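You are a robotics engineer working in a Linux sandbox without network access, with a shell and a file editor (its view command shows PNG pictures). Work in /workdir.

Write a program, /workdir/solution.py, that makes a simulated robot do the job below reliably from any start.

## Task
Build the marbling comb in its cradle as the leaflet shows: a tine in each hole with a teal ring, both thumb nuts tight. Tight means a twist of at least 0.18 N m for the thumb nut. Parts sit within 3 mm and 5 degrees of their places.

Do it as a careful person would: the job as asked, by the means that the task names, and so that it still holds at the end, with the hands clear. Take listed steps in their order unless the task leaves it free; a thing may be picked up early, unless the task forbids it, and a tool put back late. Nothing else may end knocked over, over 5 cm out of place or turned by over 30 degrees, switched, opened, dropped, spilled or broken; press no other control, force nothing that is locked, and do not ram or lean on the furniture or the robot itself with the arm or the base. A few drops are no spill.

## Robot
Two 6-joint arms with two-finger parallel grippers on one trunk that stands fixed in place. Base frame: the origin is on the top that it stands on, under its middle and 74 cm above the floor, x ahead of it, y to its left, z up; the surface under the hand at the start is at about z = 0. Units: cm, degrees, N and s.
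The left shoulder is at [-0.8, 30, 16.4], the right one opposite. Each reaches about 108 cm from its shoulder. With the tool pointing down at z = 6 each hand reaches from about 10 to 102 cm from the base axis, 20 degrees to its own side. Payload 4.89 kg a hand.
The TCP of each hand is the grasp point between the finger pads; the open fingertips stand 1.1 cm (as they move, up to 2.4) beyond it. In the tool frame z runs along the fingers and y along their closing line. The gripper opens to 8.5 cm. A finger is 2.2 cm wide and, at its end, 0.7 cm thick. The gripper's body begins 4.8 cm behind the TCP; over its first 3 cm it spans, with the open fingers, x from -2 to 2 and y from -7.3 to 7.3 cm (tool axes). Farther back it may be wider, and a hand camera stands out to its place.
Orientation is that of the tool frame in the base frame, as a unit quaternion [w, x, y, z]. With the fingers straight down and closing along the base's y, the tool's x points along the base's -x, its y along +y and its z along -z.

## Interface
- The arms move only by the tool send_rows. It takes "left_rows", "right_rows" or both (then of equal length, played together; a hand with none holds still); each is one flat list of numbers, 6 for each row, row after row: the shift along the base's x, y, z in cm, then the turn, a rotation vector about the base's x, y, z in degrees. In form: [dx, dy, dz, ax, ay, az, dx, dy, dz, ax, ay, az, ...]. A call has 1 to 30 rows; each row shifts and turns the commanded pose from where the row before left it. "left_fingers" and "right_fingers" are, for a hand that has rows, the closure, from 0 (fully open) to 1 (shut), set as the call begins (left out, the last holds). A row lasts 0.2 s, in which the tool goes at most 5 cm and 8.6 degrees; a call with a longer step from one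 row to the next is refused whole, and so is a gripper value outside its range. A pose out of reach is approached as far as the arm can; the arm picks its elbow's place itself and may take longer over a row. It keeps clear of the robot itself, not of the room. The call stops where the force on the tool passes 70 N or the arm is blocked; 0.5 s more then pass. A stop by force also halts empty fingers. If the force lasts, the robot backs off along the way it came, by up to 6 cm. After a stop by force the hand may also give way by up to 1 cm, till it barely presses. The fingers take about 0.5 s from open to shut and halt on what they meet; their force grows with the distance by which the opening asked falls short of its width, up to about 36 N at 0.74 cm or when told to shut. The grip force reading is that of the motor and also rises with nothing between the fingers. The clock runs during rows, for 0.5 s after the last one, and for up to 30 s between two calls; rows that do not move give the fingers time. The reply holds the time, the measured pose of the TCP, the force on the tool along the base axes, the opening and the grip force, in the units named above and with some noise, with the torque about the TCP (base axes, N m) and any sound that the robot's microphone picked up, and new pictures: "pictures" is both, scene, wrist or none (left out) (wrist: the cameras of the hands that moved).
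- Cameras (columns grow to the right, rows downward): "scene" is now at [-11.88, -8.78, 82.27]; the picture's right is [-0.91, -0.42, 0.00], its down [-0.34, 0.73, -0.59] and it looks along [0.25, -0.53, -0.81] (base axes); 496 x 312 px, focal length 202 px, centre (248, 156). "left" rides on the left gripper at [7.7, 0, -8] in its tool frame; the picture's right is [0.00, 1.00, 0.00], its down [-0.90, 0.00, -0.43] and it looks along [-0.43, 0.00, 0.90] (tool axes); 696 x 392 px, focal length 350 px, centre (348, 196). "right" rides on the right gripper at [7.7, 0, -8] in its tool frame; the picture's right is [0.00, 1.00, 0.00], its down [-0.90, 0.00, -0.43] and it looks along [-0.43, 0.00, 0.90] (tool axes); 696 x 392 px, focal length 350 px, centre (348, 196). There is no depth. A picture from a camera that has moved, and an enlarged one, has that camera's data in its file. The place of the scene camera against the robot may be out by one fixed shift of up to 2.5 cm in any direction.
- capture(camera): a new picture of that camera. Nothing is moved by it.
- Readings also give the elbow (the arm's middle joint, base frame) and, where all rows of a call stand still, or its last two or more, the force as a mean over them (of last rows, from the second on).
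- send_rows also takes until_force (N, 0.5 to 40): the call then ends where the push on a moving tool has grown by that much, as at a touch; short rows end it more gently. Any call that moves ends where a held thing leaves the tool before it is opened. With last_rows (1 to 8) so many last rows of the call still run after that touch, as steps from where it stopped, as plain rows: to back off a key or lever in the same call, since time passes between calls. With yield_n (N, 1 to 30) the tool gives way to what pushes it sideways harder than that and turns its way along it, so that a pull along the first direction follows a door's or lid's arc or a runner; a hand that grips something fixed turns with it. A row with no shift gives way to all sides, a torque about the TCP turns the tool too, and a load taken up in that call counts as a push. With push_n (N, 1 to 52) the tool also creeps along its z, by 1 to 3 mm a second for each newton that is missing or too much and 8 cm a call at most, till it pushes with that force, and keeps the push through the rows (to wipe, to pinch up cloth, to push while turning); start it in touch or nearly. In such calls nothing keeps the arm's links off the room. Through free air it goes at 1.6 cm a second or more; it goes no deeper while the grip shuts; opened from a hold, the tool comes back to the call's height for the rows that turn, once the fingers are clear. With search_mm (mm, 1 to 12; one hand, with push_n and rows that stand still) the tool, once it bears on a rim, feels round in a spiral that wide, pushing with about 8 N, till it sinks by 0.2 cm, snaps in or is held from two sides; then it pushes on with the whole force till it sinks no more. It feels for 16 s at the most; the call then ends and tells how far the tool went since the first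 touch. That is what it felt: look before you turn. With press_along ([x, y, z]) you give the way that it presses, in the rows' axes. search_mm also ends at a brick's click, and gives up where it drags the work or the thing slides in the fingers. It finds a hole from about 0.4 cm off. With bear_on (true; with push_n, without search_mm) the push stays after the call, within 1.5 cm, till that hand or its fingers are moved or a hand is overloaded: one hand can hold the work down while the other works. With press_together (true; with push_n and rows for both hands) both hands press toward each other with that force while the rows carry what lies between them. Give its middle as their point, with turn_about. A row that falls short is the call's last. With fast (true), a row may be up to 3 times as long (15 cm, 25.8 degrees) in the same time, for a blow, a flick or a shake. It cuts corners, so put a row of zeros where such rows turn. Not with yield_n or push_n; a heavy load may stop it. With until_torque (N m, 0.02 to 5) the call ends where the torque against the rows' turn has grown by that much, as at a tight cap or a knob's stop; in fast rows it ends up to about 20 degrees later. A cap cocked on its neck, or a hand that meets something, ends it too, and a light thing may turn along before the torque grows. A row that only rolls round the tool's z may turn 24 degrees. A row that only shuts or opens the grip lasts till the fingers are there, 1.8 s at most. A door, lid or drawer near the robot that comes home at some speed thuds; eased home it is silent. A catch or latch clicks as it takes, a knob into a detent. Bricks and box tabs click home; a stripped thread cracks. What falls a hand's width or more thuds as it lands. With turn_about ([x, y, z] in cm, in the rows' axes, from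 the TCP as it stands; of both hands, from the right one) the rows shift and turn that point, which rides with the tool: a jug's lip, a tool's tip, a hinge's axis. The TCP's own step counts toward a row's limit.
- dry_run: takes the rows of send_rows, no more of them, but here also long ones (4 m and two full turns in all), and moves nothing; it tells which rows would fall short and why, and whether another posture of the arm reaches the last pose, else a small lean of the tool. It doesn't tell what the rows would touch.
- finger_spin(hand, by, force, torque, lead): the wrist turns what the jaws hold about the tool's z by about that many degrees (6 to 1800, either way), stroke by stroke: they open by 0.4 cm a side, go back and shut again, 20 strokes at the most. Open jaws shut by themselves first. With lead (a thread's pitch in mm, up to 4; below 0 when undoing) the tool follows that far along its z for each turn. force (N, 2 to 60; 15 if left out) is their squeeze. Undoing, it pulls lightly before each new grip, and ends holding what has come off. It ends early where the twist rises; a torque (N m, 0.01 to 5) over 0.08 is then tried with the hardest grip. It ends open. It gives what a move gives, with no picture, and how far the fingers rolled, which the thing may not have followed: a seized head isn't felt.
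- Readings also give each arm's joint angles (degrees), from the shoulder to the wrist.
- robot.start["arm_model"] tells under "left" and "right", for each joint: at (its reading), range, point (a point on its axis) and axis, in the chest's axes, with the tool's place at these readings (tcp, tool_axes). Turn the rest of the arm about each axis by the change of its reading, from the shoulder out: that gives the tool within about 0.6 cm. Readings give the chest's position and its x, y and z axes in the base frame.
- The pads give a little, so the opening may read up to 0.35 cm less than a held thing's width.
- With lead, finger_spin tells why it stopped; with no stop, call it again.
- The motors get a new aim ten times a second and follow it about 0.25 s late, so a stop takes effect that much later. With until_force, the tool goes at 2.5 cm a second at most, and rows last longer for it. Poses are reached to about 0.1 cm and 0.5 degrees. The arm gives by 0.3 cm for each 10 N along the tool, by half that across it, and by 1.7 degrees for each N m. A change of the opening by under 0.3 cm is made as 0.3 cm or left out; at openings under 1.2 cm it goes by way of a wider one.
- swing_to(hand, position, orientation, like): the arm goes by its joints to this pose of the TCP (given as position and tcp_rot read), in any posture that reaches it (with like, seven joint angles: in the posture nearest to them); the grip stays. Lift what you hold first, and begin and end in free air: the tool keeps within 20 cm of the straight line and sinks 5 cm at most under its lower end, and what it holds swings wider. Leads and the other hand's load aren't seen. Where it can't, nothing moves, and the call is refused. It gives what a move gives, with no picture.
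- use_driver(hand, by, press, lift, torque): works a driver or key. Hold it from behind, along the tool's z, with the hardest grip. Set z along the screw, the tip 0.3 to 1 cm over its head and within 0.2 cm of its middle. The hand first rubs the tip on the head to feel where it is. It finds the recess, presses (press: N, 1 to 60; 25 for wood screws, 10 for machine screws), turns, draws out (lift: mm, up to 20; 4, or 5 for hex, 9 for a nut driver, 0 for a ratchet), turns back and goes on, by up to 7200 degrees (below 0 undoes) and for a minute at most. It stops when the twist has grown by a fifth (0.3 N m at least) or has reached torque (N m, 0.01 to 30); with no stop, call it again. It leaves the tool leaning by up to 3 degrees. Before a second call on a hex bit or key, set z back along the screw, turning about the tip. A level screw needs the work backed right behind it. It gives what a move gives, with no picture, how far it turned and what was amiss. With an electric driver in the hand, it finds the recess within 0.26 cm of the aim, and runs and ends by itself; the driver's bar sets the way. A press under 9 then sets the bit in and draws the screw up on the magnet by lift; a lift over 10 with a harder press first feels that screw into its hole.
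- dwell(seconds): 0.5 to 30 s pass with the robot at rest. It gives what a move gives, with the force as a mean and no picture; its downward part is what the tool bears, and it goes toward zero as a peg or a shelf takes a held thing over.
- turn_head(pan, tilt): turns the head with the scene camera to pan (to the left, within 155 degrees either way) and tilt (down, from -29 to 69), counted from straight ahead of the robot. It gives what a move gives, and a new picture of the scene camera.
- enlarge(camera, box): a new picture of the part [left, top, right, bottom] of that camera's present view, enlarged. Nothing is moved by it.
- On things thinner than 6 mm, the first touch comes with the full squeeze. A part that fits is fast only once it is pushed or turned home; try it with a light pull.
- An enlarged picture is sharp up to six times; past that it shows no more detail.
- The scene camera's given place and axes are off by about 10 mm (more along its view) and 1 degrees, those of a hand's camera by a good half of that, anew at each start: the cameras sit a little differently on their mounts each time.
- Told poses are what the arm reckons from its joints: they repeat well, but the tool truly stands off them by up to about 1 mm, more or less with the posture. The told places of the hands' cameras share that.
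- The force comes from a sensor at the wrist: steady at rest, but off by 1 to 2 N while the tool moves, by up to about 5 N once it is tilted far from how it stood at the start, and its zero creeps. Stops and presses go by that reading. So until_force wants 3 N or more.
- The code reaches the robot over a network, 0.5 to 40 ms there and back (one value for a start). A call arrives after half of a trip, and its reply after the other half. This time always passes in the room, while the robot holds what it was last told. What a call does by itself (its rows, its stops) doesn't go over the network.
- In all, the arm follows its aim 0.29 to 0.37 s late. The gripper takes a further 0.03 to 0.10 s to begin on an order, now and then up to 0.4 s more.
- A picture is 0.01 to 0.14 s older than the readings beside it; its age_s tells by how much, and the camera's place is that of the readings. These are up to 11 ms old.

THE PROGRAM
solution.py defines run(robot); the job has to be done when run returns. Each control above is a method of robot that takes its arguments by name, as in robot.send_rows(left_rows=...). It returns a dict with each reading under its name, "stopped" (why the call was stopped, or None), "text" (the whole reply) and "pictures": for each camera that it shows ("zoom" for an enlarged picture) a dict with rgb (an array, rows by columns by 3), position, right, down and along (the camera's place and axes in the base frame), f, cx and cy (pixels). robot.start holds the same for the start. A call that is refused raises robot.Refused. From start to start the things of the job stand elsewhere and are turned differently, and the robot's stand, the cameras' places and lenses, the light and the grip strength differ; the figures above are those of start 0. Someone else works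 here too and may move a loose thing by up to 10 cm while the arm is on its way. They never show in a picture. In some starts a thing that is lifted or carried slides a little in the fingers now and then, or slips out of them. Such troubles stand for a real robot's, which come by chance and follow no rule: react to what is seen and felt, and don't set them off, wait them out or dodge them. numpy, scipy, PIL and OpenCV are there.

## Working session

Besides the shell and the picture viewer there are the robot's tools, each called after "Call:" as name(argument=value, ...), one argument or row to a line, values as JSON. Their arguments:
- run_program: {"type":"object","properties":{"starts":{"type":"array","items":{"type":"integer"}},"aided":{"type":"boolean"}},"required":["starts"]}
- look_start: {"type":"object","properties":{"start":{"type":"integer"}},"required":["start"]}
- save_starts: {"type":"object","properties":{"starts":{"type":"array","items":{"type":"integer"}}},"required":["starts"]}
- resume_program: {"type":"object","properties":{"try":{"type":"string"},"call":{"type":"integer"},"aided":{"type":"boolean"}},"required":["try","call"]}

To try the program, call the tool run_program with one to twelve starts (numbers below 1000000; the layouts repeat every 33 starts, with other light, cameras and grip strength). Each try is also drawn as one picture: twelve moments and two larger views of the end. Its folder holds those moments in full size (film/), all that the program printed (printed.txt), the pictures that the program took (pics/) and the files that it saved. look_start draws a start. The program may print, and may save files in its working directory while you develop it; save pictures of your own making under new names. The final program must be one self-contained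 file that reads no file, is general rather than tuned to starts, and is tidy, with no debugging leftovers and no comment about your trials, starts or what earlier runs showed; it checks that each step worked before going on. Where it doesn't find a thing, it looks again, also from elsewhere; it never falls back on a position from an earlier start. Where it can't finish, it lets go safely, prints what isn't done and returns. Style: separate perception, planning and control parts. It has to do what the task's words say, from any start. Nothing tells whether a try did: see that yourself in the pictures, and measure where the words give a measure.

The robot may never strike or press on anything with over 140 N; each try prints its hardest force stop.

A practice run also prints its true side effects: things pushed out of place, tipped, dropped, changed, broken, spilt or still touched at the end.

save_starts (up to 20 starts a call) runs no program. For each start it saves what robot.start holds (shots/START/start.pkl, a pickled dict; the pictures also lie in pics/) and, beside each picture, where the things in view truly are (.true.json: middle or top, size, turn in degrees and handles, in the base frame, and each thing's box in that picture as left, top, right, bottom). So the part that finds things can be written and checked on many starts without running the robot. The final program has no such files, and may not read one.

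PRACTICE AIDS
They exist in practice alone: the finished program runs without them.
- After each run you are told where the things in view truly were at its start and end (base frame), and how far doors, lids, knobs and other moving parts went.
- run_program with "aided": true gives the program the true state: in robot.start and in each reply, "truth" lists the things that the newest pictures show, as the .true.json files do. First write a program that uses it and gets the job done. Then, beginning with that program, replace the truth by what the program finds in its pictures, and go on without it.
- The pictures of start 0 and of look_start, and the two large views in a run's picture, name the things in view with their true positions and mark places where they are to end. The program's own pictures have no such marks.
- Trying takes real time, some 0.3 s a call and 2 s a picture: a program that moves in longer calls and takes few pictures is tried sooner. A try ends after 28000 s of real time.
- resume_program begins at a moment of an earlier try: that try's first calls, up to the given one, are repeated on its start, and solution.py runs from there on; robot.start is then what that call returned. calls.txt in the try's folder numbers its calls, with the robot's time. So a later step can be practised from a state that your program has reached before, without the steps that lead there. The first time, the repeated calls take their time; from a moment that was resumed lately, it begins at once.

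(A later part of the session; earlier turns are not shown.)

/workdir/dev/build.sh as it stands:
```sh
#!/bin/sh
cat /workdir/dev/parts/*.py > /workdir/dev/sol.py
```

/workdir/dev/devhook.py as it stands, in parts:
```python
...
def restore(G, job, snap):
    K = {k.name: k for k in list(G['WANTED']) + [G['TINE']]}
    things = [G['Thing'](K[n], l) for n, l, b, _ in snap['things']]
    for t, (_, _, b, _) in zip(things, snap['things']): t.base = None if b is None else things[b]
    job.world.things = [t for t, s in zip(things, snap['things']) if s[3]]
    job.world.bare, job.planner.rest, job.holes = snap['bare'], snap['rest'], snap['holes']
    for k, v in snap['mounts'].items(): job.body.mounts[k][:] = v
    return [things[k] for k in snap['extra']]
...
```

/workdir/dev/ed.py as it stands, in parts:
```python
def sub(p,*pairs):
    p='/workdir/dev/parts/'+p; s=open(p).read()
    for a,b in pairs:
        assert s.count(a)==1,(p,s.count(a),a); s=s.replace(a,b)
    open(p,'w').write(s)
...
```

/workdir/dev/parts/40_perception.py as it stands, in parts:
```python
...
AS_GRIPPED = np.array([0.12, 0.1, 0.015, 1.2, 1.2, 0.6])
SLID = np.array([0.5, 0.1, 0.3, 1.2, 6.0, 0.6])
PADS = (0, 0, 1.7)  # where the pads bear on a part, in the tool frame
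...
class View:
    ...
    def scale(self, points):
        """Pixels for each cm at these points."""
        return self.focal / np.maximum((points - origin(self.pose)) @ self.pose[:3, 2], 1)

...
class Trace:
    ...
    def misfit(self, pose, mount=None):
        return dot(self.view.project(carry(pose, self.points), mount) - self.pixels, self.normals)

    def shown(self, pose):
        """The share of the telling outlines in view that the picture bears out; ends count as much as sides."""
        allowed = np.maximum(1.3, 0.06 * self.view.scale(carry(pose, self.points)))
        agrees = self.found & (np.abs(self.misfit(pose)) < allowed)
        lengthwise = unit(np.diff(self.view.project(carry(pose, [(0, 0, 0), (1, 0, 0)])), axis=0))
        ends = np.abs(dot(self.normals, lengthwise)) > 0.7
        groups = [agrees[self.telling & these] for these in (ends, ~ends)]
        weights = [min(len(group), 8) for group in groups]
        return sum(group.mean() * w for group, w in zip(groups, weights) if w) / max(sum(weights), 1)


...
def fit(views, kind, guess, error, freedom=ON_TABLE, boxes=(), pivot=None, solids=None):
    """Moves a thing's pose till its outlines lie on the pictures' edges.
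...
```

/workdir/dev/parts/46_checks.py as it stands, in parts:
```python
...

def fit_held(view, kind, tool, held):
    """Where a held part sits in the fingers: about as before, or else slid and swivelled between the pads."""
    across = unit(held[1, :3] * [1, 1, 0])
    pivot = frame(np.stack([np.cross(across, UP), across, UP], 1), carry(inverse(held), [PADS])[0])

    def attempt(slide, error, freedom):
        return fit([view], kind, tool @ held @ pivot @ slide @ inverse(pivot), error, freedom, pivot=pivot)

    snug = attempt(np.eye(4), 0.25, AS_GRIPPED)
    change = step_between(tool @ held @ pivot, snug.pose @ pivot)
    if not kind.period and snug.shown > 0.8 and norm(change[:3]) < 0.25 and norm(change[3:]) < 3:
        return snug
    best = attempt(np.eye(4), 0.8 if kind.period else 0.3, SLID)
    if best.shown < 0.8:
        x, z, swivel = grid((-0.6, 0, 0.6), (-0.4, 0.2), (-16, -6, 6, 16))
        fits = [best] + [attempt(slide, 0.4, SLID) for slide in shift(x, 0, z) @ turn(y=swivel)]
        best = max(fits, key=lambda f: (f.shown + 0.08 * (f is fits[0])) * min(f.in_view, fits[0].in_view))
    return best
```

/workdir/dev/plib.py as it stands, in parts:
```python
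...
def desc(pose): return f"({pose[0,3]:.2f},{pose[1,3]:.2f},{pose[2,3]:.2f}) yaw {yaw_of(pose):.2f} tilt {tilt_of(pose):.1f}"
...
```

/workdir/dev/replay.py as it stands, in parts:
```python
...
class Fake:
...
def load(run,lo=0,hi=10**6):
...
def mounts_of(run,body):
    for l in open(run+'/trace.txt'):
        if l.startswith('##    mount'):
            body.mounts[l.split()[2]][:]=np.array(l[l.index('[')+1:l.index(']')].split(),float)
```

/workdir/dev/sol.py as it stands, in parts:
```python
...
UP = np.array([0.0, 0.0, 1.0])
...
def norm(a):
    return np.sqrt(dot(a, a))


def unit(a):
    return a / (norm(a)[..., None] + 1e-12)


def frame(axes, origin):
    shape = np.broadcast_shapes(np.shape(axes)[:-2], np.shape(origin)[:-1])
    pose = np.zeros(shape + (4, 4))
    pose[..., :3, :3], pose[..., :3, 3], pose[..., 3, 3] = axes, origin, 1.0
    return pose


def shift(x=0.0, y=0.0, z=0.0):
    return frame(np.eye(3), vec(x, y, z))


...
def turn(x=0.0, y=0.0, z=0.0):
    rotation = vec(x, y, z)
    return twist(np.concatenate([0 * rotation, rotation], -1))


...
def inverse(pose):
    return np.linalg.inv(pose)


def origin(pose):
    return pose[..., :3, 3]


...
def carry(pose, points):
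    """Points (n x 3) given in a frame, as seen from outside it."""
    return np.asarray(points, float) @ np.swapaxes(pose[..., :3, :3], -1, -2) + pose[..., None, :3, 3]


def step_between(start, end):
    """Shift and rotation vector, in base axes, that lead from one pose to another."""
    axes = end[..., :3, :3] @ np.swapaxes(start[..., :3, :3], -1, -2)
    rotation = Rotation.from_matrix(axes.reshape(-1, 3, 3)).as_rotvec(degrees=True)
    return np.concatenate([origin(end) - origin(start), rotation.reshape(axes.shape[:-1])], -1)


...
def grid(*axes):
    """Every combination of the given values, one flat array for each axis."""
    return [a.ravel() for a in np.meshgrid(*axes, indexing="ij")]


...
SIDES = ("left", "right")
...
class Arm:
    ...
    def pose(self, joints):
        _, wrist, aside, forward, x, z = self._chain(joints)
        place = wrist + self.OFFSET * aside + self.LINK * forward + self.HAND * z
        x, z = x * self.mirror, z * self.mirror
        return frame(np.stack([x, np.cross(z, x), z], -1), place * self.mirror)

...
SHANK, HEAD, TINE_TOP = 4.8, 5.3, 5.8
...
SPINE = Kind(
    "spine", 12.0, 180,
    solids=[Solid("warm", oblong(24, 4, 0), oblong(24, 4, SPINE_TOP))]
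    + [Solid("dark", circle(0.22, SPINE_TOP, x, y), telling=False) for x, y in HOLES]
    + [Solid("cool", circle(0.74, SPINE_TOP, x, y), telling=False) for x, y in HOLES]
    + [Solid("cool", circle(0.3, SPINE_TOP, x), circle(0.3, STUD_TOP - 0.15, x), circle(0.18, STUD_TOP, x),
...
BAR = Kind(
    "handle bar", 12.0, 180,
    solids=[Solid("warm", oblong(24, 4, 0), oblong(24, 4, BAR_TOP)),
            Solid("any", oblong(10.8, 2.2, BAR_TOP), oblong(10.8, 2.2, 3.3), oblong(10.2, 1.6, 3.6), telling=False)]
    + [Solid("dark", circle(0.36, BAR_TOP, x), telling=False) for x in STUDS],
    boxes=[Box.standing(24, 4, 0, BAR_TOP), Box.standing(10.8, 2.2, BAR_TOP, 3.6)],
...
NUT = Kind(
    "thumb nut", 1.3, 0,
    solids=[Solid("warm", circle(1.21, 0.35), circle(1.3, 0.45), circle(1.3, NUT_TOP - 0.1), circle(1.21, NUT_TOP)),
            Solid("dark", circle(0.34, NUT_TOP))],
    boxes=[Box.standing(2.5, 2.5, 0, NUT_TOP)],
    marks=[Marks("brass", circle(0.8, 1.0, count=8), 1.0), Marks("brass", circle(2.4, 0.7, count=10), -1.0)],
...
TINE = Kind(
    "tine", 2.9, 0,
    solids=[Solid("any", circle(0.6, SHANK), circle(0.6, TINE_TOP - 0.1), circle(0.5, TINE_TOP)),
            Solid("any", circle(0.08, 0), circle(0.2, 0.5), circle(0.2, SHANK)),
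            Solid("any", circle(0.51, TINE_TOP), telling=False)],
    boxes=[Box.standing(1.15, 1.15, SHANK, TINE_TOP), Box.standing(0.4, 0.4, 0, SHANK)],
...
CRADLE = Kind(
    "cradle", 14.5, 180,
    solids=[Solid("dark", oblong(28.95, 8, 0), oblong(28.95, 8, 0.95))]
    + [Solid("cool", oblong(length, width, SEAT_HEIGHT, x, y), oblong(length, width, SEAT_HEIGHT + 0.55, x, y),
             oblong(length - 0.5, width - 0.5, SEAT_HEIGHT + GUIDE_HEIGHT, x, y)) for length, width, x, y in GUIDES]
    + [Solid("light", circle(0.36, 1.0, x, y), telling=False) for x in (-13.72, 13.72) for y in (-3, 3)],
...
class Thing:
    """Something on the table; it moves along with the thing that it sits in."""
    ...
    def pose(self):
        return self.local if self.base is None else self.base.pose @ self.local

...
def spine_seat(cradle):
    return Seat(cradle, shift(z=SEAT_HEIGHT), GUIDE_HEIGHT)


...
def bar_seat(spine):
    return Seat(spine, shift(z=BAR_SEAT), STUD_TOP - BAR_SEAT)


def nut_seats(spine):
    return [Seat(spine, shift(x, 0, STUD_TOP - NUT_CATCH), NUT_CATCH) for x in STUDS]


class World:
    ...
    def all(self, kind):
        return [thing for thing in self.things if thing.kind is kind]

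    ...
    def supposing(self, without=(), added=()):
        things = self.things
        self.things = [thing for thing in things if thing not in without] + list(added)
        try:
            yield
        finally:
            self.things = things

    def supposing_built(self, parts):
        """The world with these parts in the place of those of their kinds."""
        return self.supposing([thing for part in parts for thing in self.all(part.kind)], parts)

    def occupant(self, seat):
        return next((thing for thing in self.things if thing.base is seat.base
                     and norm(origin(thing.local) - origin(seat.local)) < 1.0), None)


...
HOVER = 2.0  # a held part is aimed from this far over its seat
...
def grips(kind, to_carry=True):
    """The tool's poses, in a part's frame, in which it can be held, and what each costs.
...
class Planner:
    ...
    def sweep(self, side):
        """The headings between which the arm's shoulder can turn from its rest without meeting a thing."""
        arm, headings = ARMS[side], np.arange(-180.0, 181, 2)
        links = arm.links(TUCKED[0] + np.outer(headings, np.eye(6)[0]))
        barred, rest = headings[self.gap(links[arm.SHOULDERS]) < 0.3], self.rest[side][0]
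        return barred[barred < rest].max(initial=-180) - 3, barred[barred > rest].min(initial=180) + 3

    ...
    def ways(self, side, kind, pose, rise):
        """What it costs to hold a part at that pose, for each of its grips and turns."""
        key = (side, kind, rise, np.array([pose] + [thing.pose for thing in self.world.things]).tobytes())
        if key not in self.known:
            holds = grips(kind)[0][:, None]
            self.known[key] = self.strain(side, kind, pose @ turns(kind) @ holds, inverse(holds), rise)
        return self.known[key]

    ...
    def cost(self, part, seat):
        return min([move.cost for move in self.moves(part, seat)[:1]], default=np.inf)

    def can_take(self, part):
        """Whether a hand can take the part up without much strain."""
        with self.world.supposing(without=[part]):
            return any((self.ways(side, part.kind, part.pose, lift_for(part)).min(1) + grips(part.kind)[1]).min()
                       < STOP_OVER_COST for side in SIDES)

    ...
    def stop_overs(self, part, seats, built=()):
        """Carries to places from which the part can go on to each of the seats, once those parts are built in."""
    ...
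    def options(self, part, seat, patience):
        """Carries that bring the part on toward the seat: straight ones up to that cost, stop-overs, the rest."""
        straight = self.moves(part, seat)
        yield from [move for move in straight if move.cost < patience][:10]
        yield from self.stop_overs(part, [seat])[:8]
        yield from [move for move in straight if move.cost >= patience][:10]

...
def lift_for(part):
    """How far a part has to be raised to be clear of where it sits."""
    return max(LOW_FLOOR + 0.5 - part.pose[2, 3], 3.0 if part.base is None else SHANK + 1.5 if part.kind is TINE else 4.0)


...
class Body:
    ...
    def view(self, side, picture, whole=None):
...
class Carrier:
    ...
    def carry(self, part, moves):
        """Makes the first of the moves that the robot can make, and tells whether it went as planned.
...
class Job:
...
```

```bash
cd /workdir/runs; for r in 03[056]_start*; do grep -E "^##    held" $r/trace.txt | python3 -c "
import sys,re
for l in sys.stdin:
    v=[float(x) for x in re.findall(r'-?\d+\.\d*',l)]
    if len(v)==8 and (max(map(abs,v[2:5]))>0.3 or max(map(abs,v[5:]))>3 or v[0]<.7): print('$r',l.strip())
"; done; grep -B6 -A3 "left the tool" 036_start102/trace.txt 036_start105/trace.txt 035_start42/trace.txt 035_start60/trace.txt | cut -c1-330
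```

```text
030_start0 ##    held 1.0 0.93 [-0.09 -0.01  0.25  0.46  3.81 -0.47]
030_start23 ##    held 0.49 0.28 [-0.01  0.    0.06  0.55  0.17 -0.22]
030_start4 ##    held 0.83 0.36 [ 0.07  0.    0.43  0.16 -2.84  0.08]
035_start49 ##    held 0.87 0.93 [ 0.03 -0.07  0.47  0.39  4.35 -0.48]
036_start100 ##    held 0.92 0.88 [-0.72 -0.21  0.67  1.77 -5.14 -1.17]
036_start109 ##    held 0.9 0.93 [ 0.11  0.01  0.09  0.18  4.87 -0.12]
036_start111 ##    held 0.98 0.41 [-0.32 -0.01  0.2   0.11  0.25 -0.07]
036_start111 ##    held 1.0 0.39 [ 0.32  0.02 -0.13  0.05  0.31 -0.04]
036_start115 ##    held 0.9 0.93 [ 0.25 -0.03 -0.12  0.34  6.84 -0.22]
036_start102/trace.txt-##    refit thumb nut 1.0 1.0 [ 0.01 -0.05  0.    0.    0.    0.  ]
036_start102/trace.txt-68 120.7 send_rows r n6 d[0.56 0.93 -4.89 -0.12 -0.02 0.26] {'until_force': 7} p[36.16 -73.7 2.85] F[-0.3 -0.4 0.4] T[0.02 -0.04 0.0] o3.81 g0.1 
036_start102/trace.txt-69 121.6 send_rows r n1 d[-0.03 0.01 -0.04 -0.09 0.03 -0.25]  p[36.13 -73.68 2.79] F[0.3 -0.8 0.1] T[0.07 0.06 0.01] o3.81 g0.1 
036_start102/trace.txt-70 122.5 send_rows r n1 d[-0.0 -0.01 0.02 0.22 0.31 0.31]  p[36.15 -73.69 2.78] F[0.3 -0.7 -0.2] T[0.09 0.04 0.02] o3.81 g0.1 
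036_start102/trace.txt-71 123.4 send_rows r n1 d[-0.02 -0.0 0.03 -0.12 -0.12 -0.36]  p[36.14 -73.68 2.77] F[0.2 -0.7 -0.4] T[0.1 0.03 0.01] o3.81 g0.0 
036_start102/trace.txt-72 124.5 send_rows r n1 d[0.0 0.0 0.0 0.0 0.0 0.0] {'right_fingers': 1.0} p[36.09 -73.7 2.82] F[0.6 -0.7 -0.6] T[0.09 0.07 0.02] o2.52 g35.8 
036_start102/trace.txt:73 126.0 send_rows r n9 d[0.0 0.0 7.5 0.0 0.0 0.0]  p[36.1 -73.71 6.84] F[-0.1 -0.5 -0.9] T[0.08 -0.02 -0.04] o0.0 g27.4 stopped in row 5 (right hand): the held thing left the tool; the commanded pose is now the measured one
036_start102/trace.txt-## Trying again, as the part slipped from the right hand.
036_start102/trace.txt-74 127.3 send_rows r n1 d[0.0 0.0 0.0 0.0 0.0 0.0] {'right_fingers': 0.55} p[36.1 -73.7 6.87] F[-0.2 -0.1 -0.5] T[0.0 -0.02 -0.05] o3.81 g0.0 
036_start102/trace.txt-75 129.9 send_rows r n9 d[-0.98 -1.6 8.8 0.0 0.0 0.0]  p[35.11 -75.25 15.65] F[0.1 0.2 -1.0] T[-0.03 0.01 -0.03] o3.81 g0.0 
--
036_start105/trace.txt-80 132.6 send_rows r n1 d[0.0 0.0 0.0 0.0 0.0 0.0] {'right_fingers': 1.0} p[17.94 -74.13 6.89] F[0.1 0.7 -1.4] T[-0.1 0.13 0.06] o1.15 g26.0 
036_start105/trace.txt-81 134.9 send_rows r n8 d[0.0 0.0 7.1 0.0 0.0 0.0]  p[17.95 -74.12 13.95] F[0.0 0.4 -1.4] T[-0.08 0.1 0.04] o1.15 g26.1 
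036_start105/trace.txt-82 134.9 capture
036_start105/trace.txt-83 134.9 enlarge
036_start105/trace.txt-##    held 0.98 0.87 [-0.09 -0.05  0.03 -0.59 -0.54  0.4 ]
036_start105/trace.txt-84 134.9 dry_run
036_start105/trace.txt:85 140.8 send_rows r n24 d[16.62 45.29 -9.12 91.1 -31.13 83.63]  p[34.53 -28.87 4.81] F[-1.0 1.2 1.5] T[-0.26 -0.21 0.0] o0.0 g20.9 stopped in row 24 (right hand): the held thing left the tool; the commanded pose is now the measured one
036_start105/trace.txt-## Trying again, as the part slipped from the right hand.
036_start105/trace.txt-86 141.9 send_rows r n1 d[0.0 0.0 0.0 0.0 0.0 0.0] {'right_fingers': 0.72} p[34.53 -28.87 4.8] F[-0.9 1.4 1.8] T[-0.3 -0.21 0.0] o2.39 g0.1 
036_start105/trace.txt-87 144.4 send_rows r n9 d[3.52 -5.93 5.78 0.0 0.0 0.0]  p[38.02 -34.75 10.58] F[-1.4 1.3 1.1] T[-0.22 -0.22 -0.06] o2.39 g0.0 
--
035_start42/trace.txt-49 97.4 send_rows r n1 d[0.0 0.0 0.0 0.0 0.0 0.0] {'right_fingers': 1.0} p[22.25 -74.65 2.81] F[0.1 -1.3 0.3] T[0.19 -0.03 -0.04] o2.56 g33.3 
035_start42/trace.txt-50 99.8 send_rows r n9 d[0.0 0.0 7.5 0.0 0.0 0.0]  p[22.21 -74.65 10.34] F[-0.4 -0.7 -0.9] T[0.09 -0.08 -0.02] o2.56 g32.5 
035_start42/trace.txt-51 99.8 capture
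035_start42/trace.txt-52 99.8 enlarge
035_start42/trace.txt-##    held 0.97 0.88 [-0.   -0.09  0.    0.17 -0.46 -0.04]
035_start42/trace.txt-53 99.8 dry_run
035_start42/trace.txt:54 104.2 send_rows r n17 d[8.04 44.67 -5.33 -0.05 -0.48 0.02]  p[30.22 -30.0 4.98] F[-0.1 -1.6 0.1] T[0.24 -0.05 -0.05] o0.0 g23.0 stopped in row 17 (right hand): the held thing left the tool; the commanded pose is now the measured one
035_start42/trace.txt-## Trying again, as the part slipped from the right hand.
035_start42/trace.txt-55 105.3 send_rows r n1 d[0.0 0.0 0.0 0.0 0.0 0.0] {'right_fingers': 0.55} p[30.22 -30.0 4.97] F[-0.1 -1.5 0.3] T[0.22 -0.04 -0.05] o3.8 g0.0 
035_start42/trace.txt-56 107.7 send_rows r n9 d[1.74 0.48 8.82 0.0 0.0 0.0]  p[31.89 -29.49 13.82] F[0.0 -0.7 -0.3] T[0.1 -0.03 -0.04] o3.8 g0.2 
--
035_start60/trace.txt-190 274.6 send_rows l n1 d[0.0 0.0 0.0 0.0 0.0 0.0] {'left_fingers': 1.0} p[15.18 -10.2 7.52] F[0.2 -0.6 0.2] T[0.11 0.04 0.0] o1.16 g33.0 
035_start60/trace.txt-191 276.8 send_rows l n8 d[0.0 0.0 7.1 0.0 0.0 0.0]  p[15.16 -10.14 14.68] F[-0.3 -0.7 0.3] T[0.11 -0.05 -0.01] o1.16 g33.2 
035_start60/trace.txt-192 276.8 capture
035_start60/trace.txt-193 276.8 enlarge
035_start60/trace.txt-##    held 0.96 0.79 [-0.04 -0.01 -0.01  0.51  0.96 -0.  ]
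035_start60/trace.txt-194 276.8 dry_run
035_start60/trace.txt:195 279.2 send_rows l n21 d[6.44 -26.36 1.09 -1.02 1.05 -125.39]  p[19.16 -23.67 18.95] F[0.0 -0.7 -0.1] T[0.1 0.0 -0.01] o0.0 g24.2 stopped in row 9 (left hand): the held thing left the tool; the commanded pose is now the measured one heard: thud
035_start60/trace.txt-## Trying again, as the part slipped from the left hand.
035_start60/trace.txt-196 280.2 send_rows l n1 d[0.0 0.0 0.0 0.0 0.0 0.0] {'left_fingers': 0.72} p[19.16 -23.68 18.94] F[0.0 -0.8 -0.5] T[0.1 0.01 -0.01] o2.4 g0.1 
035_start60/trace.txt-197 282.6 send_rows l n9 d[0.06 -0.06 9.0 0.0 0.0 0.0]  p[19.19 -23.7 27.9] F[0.3 -0.5 -0.6] T[0.07 0.03 -0.01] o2.4 g0.1 
```

```bash
cd /workdir/dev; cat >> replay.py <<'E'

import devhook
def job_at(run,key=None):
    """A Job restored from a snapshot (the last one if no key)."""
    snaps=pickle.load(open(run+'/snaps.pkl','rb')); key=key or max(snaps); 
    if not isinstance(key,tuple): key=[k for k in snaps if k[0]==key][0]
    s=snaps[key]; job=Job(Fake(s['state'])); extra=devhook.restore(vars(sol),job,s); return job,extra,list(snaps)
E
cat > t41.py <<'E'
from replay import *
job,_,keys=job_at('/workdir/runs/036_start115'); print(keys)
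p,w=job.planner,job.world
for t in w.things: print(t.kind.name,desc(t.pose))
print(p.rest)
nut=[n for n in w.all(NUT) if n.base is None][0]
print('can take',p.can_take(nut))
for s in SIDES:
    with w.supposing(without=[nut]): print(s,p.sweep(s),p.ways(s,NUT,nut.pose,lift_for(nut)).min(1))
for seat in nut_seats(job.spine):
    print(desc(seat.pose),w.occupant(seat) is not None,p.cost(nut,seat))
    for s in SIDES:
        with w.supposing(without=[nut]): print(s,p.ways(s,NUT,seat.pose,seat.depth+HOVER).min(1))
seat=[s for s in nut_seats(job.spine) if not w.occupant(s)][0]
print([(m.side,round(m.cost,1),desc(m.seat.pose)) for m in p.options(nut,seat,8)][:10])
E
python3 t41.py; tail -12 ../runs/036_start115/trace.txt | cut -c1-200
```

```text
[(31, 'carry'), (44, 'carry'), (70, 'find'), (73, 'carry'), (105, 'carry'), (137, 'carry'), (168, 'carry'), (201, 'carry'), (232, 'carry'), (260, 'carry'), (300, 'carry'), (340, 'carry'), (370, 'carry'), (415, 'carry'), (454, 'carry'), (485, 'carry'), (485, 'end')]
leaflet (54.93,-47.12,0.00) yaw -88.73 tilt 0.0
cradle (20.51,-41.02,0.00) yaw 89.98 tilt 0.0
tine holder (29.28,-8.12,-0.00) yaw 121.68 tilt 0.0
tine holder (13.06,-68.35,-0.00) yaw 87.58 tilt 0.0
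thumb nut (28.27,-61.33,0.00) yaw 0.00 tilt 0.0
spine (20.51,-41.02,4.80) yaw 89.98 tilt 0.0
tine (21.41,-36.52,1.40) yaw 89.98 tilt 0.0
tine (19.61,-33.52,1.40) yaw 89.98 tilt 0.0
tine (19.61,-39.52,1.40) yaw 89.98 tilt 0.0
tine (21.41,-42.52,1.40) yaw 89.98 tilt 0.0
tine (19.61,-45.52,1.40) yaw 89.98 tilt 0.0
tine (21.41,-48.52,1.40) yaw 89.98 tilt 0.0
handle bar (20.51,-41.02,7.20) yaw 89.98 tilt 0.0
thumb nut (20.51,-30.62,9.00) yaw 89.98 tilt 0.0
{'left': array([  0., -15., 100.,  85.,  90.,   0.]), 'right': array([120., -15., 100.,  85.,  90.,   0.])}
can take False
left (np.float64(-183.0), np.float64(183.0)) [inf inf inf inf inf inf inf]
right (np.float64(-33.0), np.float64(183.0)) [inf inf inf inf inf inf inf]
(20.51,-51.42,9.00) yaw 89.98 tilt 0.0 False inf
left [ inf  inf  inf 0.95 0.   0.   0.  ]
right [inf inf inf inf inf  0.  0.]
(20.51,-30.62,9.00) yaw 89.98 tilt 0.0 True inf
left [0. 0. 0. 0. 0. 0. 0.]
right [5.999 0.438 0.477 0.    0.    0.    0.   ]
[]
483 621.3 send_rows l n1 d[0.0 0.0 0.0 0.0 0.0 0.0] {'left_fingers': 0.55} p[20.56 -30.58 11.8] F[-1.0 0.2 -0.1] T[0.02 -0.15 0.03] o3.79 g0.1 
484 623.8 send_rows l n9 d[1.3 0.84 8.87 0.0 0.0 0.0]  p[21.85 -29.8 20.46] F[-0.9 -0.1 -0.5] T[0.04 -0.12 0.01] o3.79 g0.1 
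485 623.8 capture
##    base 1.0 0.34 [-0.07 -0.09 -0.01  0.04 -0.05  0.04]
##    seated 0.89 1.0 [-0.03  0.04 -0.04 -0.1  -0.09 -0.  ] [-0.03  0.04 -0.04]
## A step failed, as no hand can carry the thumb nut.
## A step failed, as no hand can carry the thumb nut.
## A step failed, as no hand can carry the thumb nut.
486 623.8 dry_run
487 642.6 send_rows l n22 d[22.2 58.4 16.21 12.77 1.82 149.06]  p[44.07 28.58 36.66] F[-0.3 0.1 -0.2] T[-0.03 -0.04 0.01] o3.79 g0.0 
## Not done: start the nuts, tighten the nuts.
## END 642.6 cpu 67
```

```bash
cd /workdir/dev; cat > t41.py <<'E'
from replay import *
for key in (31,73,105,137,168):
    job,_,keys=job_at('/workdir/runs/036_start115',key)
    p,w=job.planner,job.world
    cr=w.all(CRADLE)[0]; S=Thing(SPINE,spine_seat(cr).local,cr); Bb=Thing(BAR,bar_seat(S).local,S)
    nut=min(w.all(NUT),key=lambda n:n.pose[1,3]); print(key,desc(nut.pose))
    with w.supposing_built([S,Bb]),w.supposing(without=w.all(TINE)):
        print('can take',p.can_take(nut))
        for s in SIDES:
            with w.supposing(without=[nut]): print(s,p.sweep(s),p.ways(s,NUT,nut.pose,lift_for(nut)).min(1))
    print(p.can_take(nut), len(p.stop_overs(nut,nut_seats(S),[S,Bb])))
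    for s in SIDES:
        with w.supposing(without=[nut]): print(s,p.sweep(s),p.ways(s,NUT,nut.pose,lift_for(nut)).min(1))
E
python3 t41.py
```

```text
31 (28.27,-61.33,0.00) yaw 0.00 tilt 0.0
can take True
left (np.float64(-183.0), np.float64(183.0)) [inf inf inf inf inf inf inf]
right (np.float64(-41.0), np.float64(183.0)) [  inf   inf   inf   inf   inf 0.162   inf]
True 6
left (np.float64(-183.0), np.float64(183.0)) [  inf   inf   inf   inf   inf 2.046   inf]
right (np.float64(-183.0), np.float64(183.0)) [0.491 0.295 0.295 0.207 0.166 0.162   inf]
73 (28.27,-61.33,0.00) yaw 0.00 tilt 0.0
can take True
left (np.float64(-183.0), np.float64(183.0)) [inf inf inf inf inf inf inf]
right (np.float64(-41.0), np.float64(183.0)) [  inf   inf   inf   inf   inf 0.162   inf]
True 2
left (np.float64(-183.0), np.float64(183.0)) [  inf   inf   inf   inf   inf 2.046   inf]
right (np.float64(-183.0), np.float64(183.0)) [0.491 0.295 0.295 0.207 0.166 0.162   inf]
105 (28.27,-61.33,0.00) yaw 0.00 tilt 0.0
can take True
left (np.float64(-183.0), np.float64(183.0)) [inf inf inf inf inf inf inf]
right (np.float64(-41.0), np.float64(183.0)) [  inf   inf   inf   inf   inf 0.162   inf]
True 2
left (np.float64(-183.0), np.float64(183.0)) [  inf   inf   inf   inf   inf 2.046   inf]
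right (np.float64(-183.0), np.float64(183.0)) [0.491 0.295 0.295 0.207 0.166 0.162   inf]
137 (28.27,-61.33,0.00) yaw 0.00 tilt 0.0
can take True
left (np.float64(-183.0), np.float64(183.0)) [inf inf inf inf inf inf inf]
right (np.float64(-41.0), np.float64(183.0)) [  inf   inf   inf   inf   inf 0.162   inf]
True 4
left (np.float64(-183.0), np.float64(183.0)) [  inf   inf   inf   inf   inf 2.046   inf]
right (np.float64(-183.0), np.float64(183.0)) [0.491 0.295 0.295 0.207 0.166 0.162   inf]
168 (28.27,-61.33,0.00) yaw 0.00 tilt 0.0
can take True
left (np.float64(-183.0), np.float64(183.0)) [inf inf inf inf inf inf inf]
right (np.float64(-41.0), np.float64(183.0)) [  inf   inf   inf   inf   inf 0.162   inf]
True 4
left (np.float64(-183.0), np.float64(183.0)) [  inf   inf   inf   inf   inf 2.046   inf]
right (np.float64(-183.0), np.float64(183.0)) [0.491 0.295 0.295 0.207 0.166 0.162   inf]
```

View /workdir/runs/036_start115/film.png

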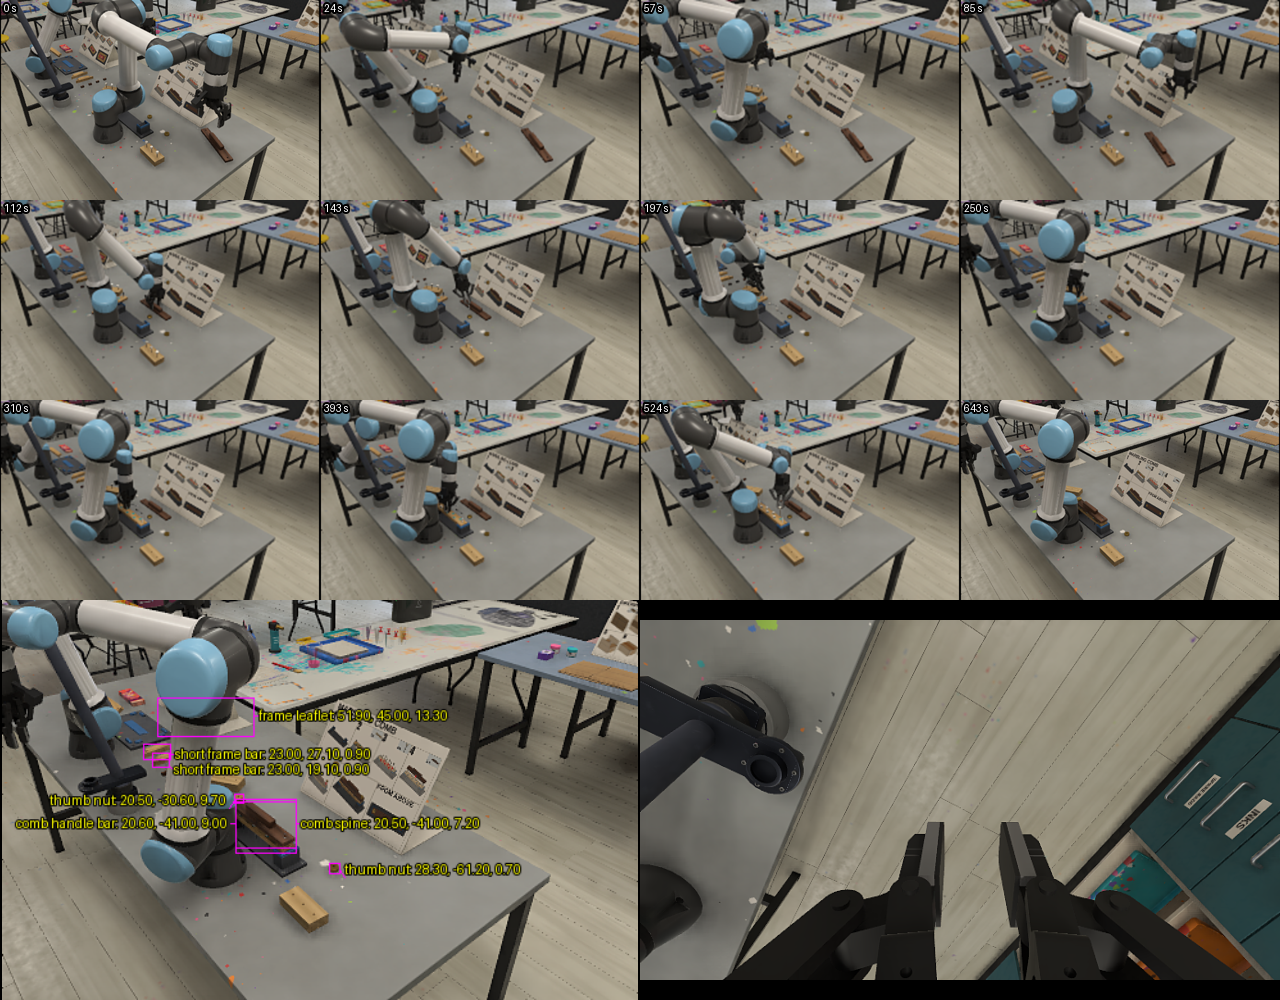

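```bash
cd /workdir/runs; for r in 03[056]_start*; do echo -n "$r: "; grep -E "^## .*(carry|lowered)" $r/trace.txt | awk '/carry/{printf " | %s",substr($4,1,3)} /lowered/{printf " %s",$5}' | cut -c1-260; echo; done
```

```text
030_start0:  | han -0.07 | thu -0.0 | tin -0.04 | spi 0.0 | tin 0.06 | tin -0.04 | tin -0.0 | tin 0.02 | tin 3.79 2.71 3.73 3.74 3.73 2.72 3.74 3.68 3.68 3.7 3.7 2.64 | tin -0.06 | han -0.02 | thu 0.02 | thu 0.03

030_start2:  | han -0.07 | tin -0.01 | tin 0.02 | tin -0.02 | spi -0.05 | tin 0.06 | tin 0.02 | tin 0.06 | tin 0.06 | tin 3.53 3.53 -0.07 | tin 3.55 3.55 -0.07 | han -0.05 | thu -0.02 | thu 0.1

030_start23:  | spi -0.03 | tin 0.06 | tin 0.05 | tin 0.03 | tin 0.03 | tin 2.19 | tin -0.03 | han -0.02 | thu -0.02 | thu 0.38 -0.15

030_start4:  | spi -0.04 | tin -0.03 | tin 0.02 | tin 0.05 | tin -0.05 | tin 0.02 | tin 0.06 | han 0.02 | thu | thu | thu -0.0 | thu -0.01

030_start5:  | tin 0.72 0.63 0.33 0.29 | spi 0.01 | tin 0.04 | tin 0.05 | tin 0.05 | tin | tin -0.0 | tin 0.02 | tin -0.05 | han -0.04 | thu -0.03 | thu 0.01

030_start9:  | thu | thu | thu 0.03 | tin 0.06 | tin -0.05 | tin -0.04 | spi 0.03 | tin -0.04 | tin 0.04 | tin 0.04 | tin 0.01 | tin -0.03 | tin | tin 0.04 | han 2.38 -0.01 | thu 0.0 | thu 0.02

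035_start33:  | han | tin -0.02 | spi 0.0 | tin -0.01 | tin 0.03 | tin 0.06 | tin -0.05 | tin 1.83 | tin 0.03 | han 0.09 | han 0.04 | thu 0.06 | thu | fai | fai | fai

035_start42:  | thu | thu | thu | thu | thu | tin 0.69 0.71 -0.03 | tin 0.54 0.59 0.04 | tin 0.61 0.61 -0.01 | tin 0.68 0.63 0.03 | tin 0.69 0.69 0.02 | tin 0.64 0.64 -0.0 | tin 0.67 0.69 2.26 0.09 | tin 0.76 0.76 -0.08 | tin 0.74 0.75 -0.05 | tin 0.84 0.81 0.06 | tin 0.61

035_start49:  | han -0.06 | tin -0.01 | tin -0.01 | tin -0.03 | fai | fai | fai

035_start60:  | han -0.09 | tin -0.0 | tin -0.1 | tin -0.03 | spi -0.03 | tin | tin -0.01 | tin 0.09 | tin | tin | tin | tin | tin | tin | tin | tin | tin | tin | tin | tin | tin | tin | tin | tin

036_start100:  | tin 0.05 | tin -0.1 | tin -0.02 | spi -0.01 | tin 0.02 | tin 0.06 | tin -0.03 | tin 0.07 | tin 3.69 3.66 3.66 3.66 3.65 3.68 3.71 3.68 3.67 3.65 3.64 3.62 3.62 2.1 2.1 2.1 2.1 2.05 2.12 2.09 2.13 2.12 2.1 2.12 2.13 2.08 2.09 2.08 2.11 2.1 2.1 2.1 2.11 2.08 

036_start102:  | han -0.0 | thu | thu

036_start105:  | thu -0.08 | tin

036_start109:  | thu 0.01 | tin -0.04 | tin 0.05 | tin 0.07 | tin -0.01 | spi -0.01 | tin -0.01 | tin -0.02 | tin -0.02 | tin 3.42 -0.01 | tin -0.01 | tin -0.02 | han 2.36 2.35 2.37 2.32 2.26 -0.04 | thu -0.03 | thu -0.03

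036_start111:  | thu 0.04 | tin 0.05 | tin 0.0 | tin -0.01 | spi 0.0 | tin -0.06 | tin -0.01 | tin 0.07 | tin 0.04 | tin 3.48 3.45 -0.0 | tin -0.02 | han 2.35 -0.01 | thu 0.48 -0.11 | thu 0.0

036_start115:  | han | han -0.02 | tin -0.02 | tin -0.11 | tin -0.04 | spi 0.01 | tin -0.04 | tin 0.06 | tin 4.29 -0.03 | tin 3.46 -0.04 | tin -0.03 | tin 3.44 0.03 | han 2.45 0.03 | thu -0.01 | fai | fai | fai
```

```bash
cd /workdir/dev; cat ed.py; python3 - <<'E'
from ed import *
sub('parts/40_perception.py',
('''    def shown(self, pose):
        """The share of the telling outlines in view that the picture bears out; ends count as much as sides."""
        allowed = np.maximum(1.3, 0.06 * self.view.scale(carry(pose, self.points)))
        agrees = self.found & (np.abs(self.misfit(pose)) < allowed)
''','''    def agrees(self, pose):
        return self.found & (np.abs(self.misfit(pose)) < np.maximum(1.3, 0.06 * self.view.scale(carry(pose, self.points))))

    def shown(self, pose):
        """The share of the telling outlines in view that the picture bears out; ends count as much as sides."""
        agrees = self.agrees(pose)
'''))
s=open('parts/46_checks.py').read(); a=s.index('def fit_held')
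s=s[:a]+'''def fit_held(view, kind, tool, held):
    """Where a held part sits in the fingers: about as before, or else slid and swivelled between the pads."""
    across = unit(held[1, :3] * [1, 1, 0])
    pivot = frame(np.stack([np.cross(across, UP), across, UP], 1), carry(inverse(held), [PADS])[0])

    def attempt(slide, error, freedom):
        found = fit([view], kind, tool @ held @ pivot @ slide @ inverse(pivot), error, freedom, pivot=pivot)
        if kind is TINE:  # any piece of a shank looks like any other, but for the tip
            tip = found.traces[0].agrees(found.pose)[found.traces[0].points[:, 2] < 0.4]
            found.shown *= 0.7 + 0.3 * tip.sum() / max(len(tip), 1)
        return found

    for aslant in turn(x={TINE: [0, 3, -3], NUT: [0]}.get(kind, [])):
        snug = attempt(aslant, 0.25, AS_GRIPPED)
        change = step_between(tool @ held @ pivot @ aslant, snug.pose @ pivot)
        if snug.shown > 0.8 and norm(change[:3]) < 0.25 and norm(change[3:]) < 3.5:
            return snug
    best = attempt(np.eye(4), 0.8 if kind.period else 0.3, SLID)
    if best.shown < 0.8:
        x, z, swivel = grid((-0.6, 0, 0.6), (-0.4, 0.2), (-16, -6, 6, 16))
        fits = [best] + [attempt(slide, 0.4, SLID) for slide in shift(x, 0, z) @ turn(y=swivel)]
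        best = max(fits, key=lambda f: (f.shown + 0.08 * (f is fits[0])) * min(f.in_view, fits[0].in_view))
    return best

'''
open('parts/46_checks.py','w').write(s)
E
sh build.sh; cat > t42.py <<'E'
from replay import *
import time
rng=np.random.default_rng(0); mode=sys.argv[1]; E=[]
for run in sorted(glob.glob('/workdir/runs/036_start1*'))[int(sys.argv[2])::2]:
    b,views,_=load(run,0,420); mounts_of(run,b); last=-9
    for v in views:
        st=v.state
        if 'zoom' not in v.name or abs(st[v.side+'_opening']-1.17)>.15: continue
        T=[carry(inverse(v.tool),[t['centre']])[0] for t in st.get('truth',[]) if t['name']=='comb tine']
        T=[c for c in T if abs(c[1])<.5 and 2<c[2]<6 and abs(c[0])<3]
        if not T or (v.n-last<12 and 'start100' in run and v.n>305): continue
        last=v.n; H=inverse(grips(TINE)[0]); held=H[np.argmin(norm(carry(H,[(0,0,2.9)])[:,0]-T[0]))]; ref=held
        if mode=='slide':
            held=held@shift(z=HEAD)@shift(rng.uniform(-.3,.3),0,rng.uniform(-.4,.4))@turn(y=rng.uniform(-8,8))@shift(z=-HEAD)
        t0=time.time(); f=fit_held(v,TINE,v.tool,held); h=inverse(v.tool)@f.pose
        e=carry(h,[(0,0,2.9)])[0]-T[0]; tip=origin(h)-origin(ref); E.append(norm(e))
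        if norm(e)>.25 or f.shown<.8: print(run[-3:],v.n,round(f.shown,2),'mid err',e.round(2),'tip',tip.round(2),f'{time.time()-t0:.1f}s')
print(len(E),np.quantile(E,[.5,.8,.9,1]))
E
python3 t42.py none 0 & python3 t42.py none 1; wait
```

```text
def sub(p,*pairs):
    p='/workdir/dev/parts/'+p; s=open(p).read()
    for a,b in pairs:
        assert s.count(a)==1,(p,s.count(a),a); s=s.replace(a,b)
    open(p,'w').write(s)
def cut(p,a,b):
    s=open('/workdir/dev/parts/'+p).read(); i=s.index(a); return s[i:s.index(b,i)]
100 290 0.85 mid err [-0.69  0.05  0.6 ] tip [-0.91 -0.19  0.87] 0.2s
105 83 0.95 mid err [-0.16 -0.1   0.21] tip [-0.2  0.   0.1] 0.1s
111 134 0.87 mid err [-0.24 -0.02  0.3 ] tip [-0.1  -0.13  0.13] 0.1s
111 291 0.97 mid err [-0.29 -0.01  0.16] tip [-0.15 -0.1   0.08] 0.0s
111 296 0.96 mid err [-0.27  0.    0.19] tip [-0.2  -0.11  0.11] 0.1s
111 366 0.93 mid err [-0.18  0.06  0.22] tip [-0.22  0.09  0.12] 0.1s
111 371 0.94 mid err [-0.33  0.    0.25] tip [-0.27  0.05  0.15] 0.0s
111 376 0.95 mid err [-0.28 -0.01  0.26] tip [-0.21  0.07  0.11] 0.1s
60 [0.112 0.184 0.297 0.917]
109 169 0.9 mid err [-0.06  0.06  0.3 ] tip [ 0.1  -0.01  0.07] 0.1s
109 174 0.92 mid err [-0.08  0.01  0.32] tip [ 0.1  -0.02  0.07] 0.1s
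109 260 0.91 mid err [ 0.24 -0.02  0.07] tip [-0.62  0.1   0.37] 2.0s
115 156 0.83 mid err [ 0.11 -0.01 -0.23] tip [ 0.2  -0.03 -0.14] 0.1s
115 161 0.83 mid err [-0.17 -0.06  0.38] tip [ 0.07 -0.03  0.25] 0.1s
62 [0.116 0.178 0.24  0.419]Traceback (most recent call last):
  File "<stdin>", line 2, in <module>
  File "/workdir/dev/ed.py", line 2, in sub
    p='/workdir/dev/parts/'+p; s=open(p).read()
                                 ~~~~^^^
FileNotFoundError: [Errno 2] No such file or directory: '/workdir/dev/parts/parts/40_perception.py'
```

```bash
cd /workdir/dev; python3 - <<'E'
from ed import *
sub('40_perception.py',
('''    def shown(self, pose):
        """The share of the telling outlines in view that the picture bears out; ends count as much as sides."""
        allowed = np.maximum(1.3, 0.06 * self.view.scale(carry(pose, self.points)))
        agrees = self.found & (np.abs(self.misfit(pose)) < allowed)
''','''    def agrees(self, pose):
        allowed = np.maximum(1.3, 0.06 * self.view.scale(carry(pose, self.points)))
        return self.found & (np.abs(self.misfit(pose)) < allowed)

    def shown(self, pose):
        """The share of the telling outlines in view that the picture bears out; ends count as much as sides."""
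        agrees = self.agrees(pose)
'''))
s=open('parts/46_checks.py').read(); a=s.index('def fit_held')
s=s[:a]+'''def fit_held(view, kind, tool, held):
    """Where a held part sits in the fingers: about as before, or else slid and swivelled between the pads."""
    across = unit(held[1, :3] * [1, 1, 0])
    pivot = frame(np.stack([np.cross(across, UP), across, UP], 1), carry(inverse(held), [PADS])[0])

    def attempt(slide, error, freedom):
        found = fit([view], kind, tool @ held @ pivot @ slide @ inverse(pivot), error, freedom, pivot=pivot)
        if kind is TINE:  # any piece of a shank looks like any other, but for the tip
            tip = found.traces[0].agrees(found.pose)[found.traces[0].points[:, 2] < 0.4]
            found.shown *= 0.7 + 0.3 * tip.sum() / max(len(tip), 1)
        return found

    for aslant in {TINE: (0, 3, -3), NUT: (0,)}.get(kind, ()):
        snug = attempt(turn(x=aslant), 0.25, AS_GRIPPED)
        change = step_between(tool @ held @ pivot @ turn(x=aslant), snug.pose @ pivot)
        if snug.shown > 0.8 and norm(change[:3]) < 0.25 and norm(change[3:]) < 3.5:
            return snug
    best = attempt(np.eye(4), 0.8 if kind.period else 0.3, SLID)
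    if best.shown < 0.8:
        x, z, swivel = grid((-0.6, 0, 0.6), (-0.4, 0.2), (-16, -6, 6, 16))
        fits = [best] + [attempt(slide, 0.4, SLID) for slide in shift(x, 0, z) @ turn(y=swivel)]
        best = max(fits, key=lambda f: (f.shown + 0.08 * (f is fits[0])) * min(f.in_view, fits[0].in_view))
    return best

'''
open('parts/46_checks.py','w').write(s)
E
sh build.sh; python3 t42.py none 0 & python3 t42.py none 1; wait;  python3 t42.py slide 0 | tail -22 & python3 t42.py slide 1 | tail -1; wait
```

```text
105 83 0.9 mid err [-0.16 -0.1   0.21] tip [-0.2  0.   0.1] 0.1s
111 134 0.87 mid err [-0.24 -0.02  0.3 ] tip [-0.1  -0.13  0.13] 0.3s
111 291 0.88 mid err [-0.29 -0.01  0.16] tip [-0.15 -0.1   0.08] 0.0s
111 296 0.96 mid err [-0.47  0.    0.8 ] tip [-0.04 -0.12  0.43] 0.2s
111 366 0.87 mid err [-0.18  0.06  0.22] tip [-0.21  0.11  0.11] 0.1s
60 [0.112 0.175 0.233 0.923]
109 169 0.9 mid err [-0.06  0.06  0.3 ] tip [ 0.1  -0.01  0.07] 0.3s
109 174 0.92 mid err [-0.08  0.01  0.32] tip [ 0.1  -0.02  0.07] 0.3s
109 260 0.83 mid err [ 0.24 -0.02  0.07] tip [-0.62  0.1   0.37] 1.9s
115 130 0.78 mid err [-0.01  0.01  0.22] tip [ 0.07 -0.05  0.05] 1.8s
115 156 0.9 mid err [-0.56  0.05  0.87] tip [-0.42  0.03  0.91] 1.8s
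115 161 0.9 mid err [-0.23 -0.05  0.46] tip [-0.02 -0.02  0.38] 1.8s
62 [0.116 0.179 0.241 1.041]
100 53 0.95 mid err [-0.24 -0.05  0.51] tip [-0.04 -0.04  0.27] 0.3s
100 88 0.94 mid err [-0.28 -0.1   0.76] tip [-0.07  0.    0.49] 0.3s
100 120 0.82 mid err [-0.37 -0.08  0.93] tip [-0.15 -0.1   0.64] 0.3s
100 233 0.95 mid err [-0.19 -0.03  0.4 ] tip [-0.07  0.01  0.23] 0.1s
100 269 0.84 mid err [ 0.02 -0.01  0.42] tip [-0.12 -0.01  0.54] 0.2s
100 376 0.89 mid err [ 0.22 -0.   -0.27] tip [ 0.53 -0.09 -0.39] 0.1s
100 416 0.81 mid err [-0.14  0.02  0.34] tip [ 0.25 -0.05  0.21] 0.2s
111 104 0.84 mid err [-0.07 -0.02 -0.26] tip [ 0.19 -0.08 -0.5 ] 0.3s
111 144 0.8 mid err [ 0.08  0.02 -0.31] tip [-0.22 -0.1  -0.13] 0.1s
111 233 0.84 mid err [ 0.51 -0.03 -0.07] tip [-0.31  0.04  0.12] 2.1s
111 286 0.88 mid err [0.25 0.08 0.06] tip [ 0.82 -0.1  -0.54] 0.3s
111 291 0.99 mid err [-0.55 -0.01  0.85] tip [-0.06 -0.11  0.49] 1.4s
111 296 1.0 mid err [-0.47  0.    0.81] tip [-0.03 -0.12  0.43] 0.2s
111 334 0.99 mid err [-0.24  0.02  0.48] tip [-0.03  0.06  0.31] 0.2s
111 366 0.91 mid err [-0.32  0.07  0.72] tip [0.03 0.1  0.31] 0.3s
111 376 0.81 mid err [-0.36 -0.01  0.34] tip [ 0.22  0.07 -0.24] 0.2s
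60 [0.157 0.352 0.537 1.011]
62 [0.153 0.443 0.753 1.15 ]
```

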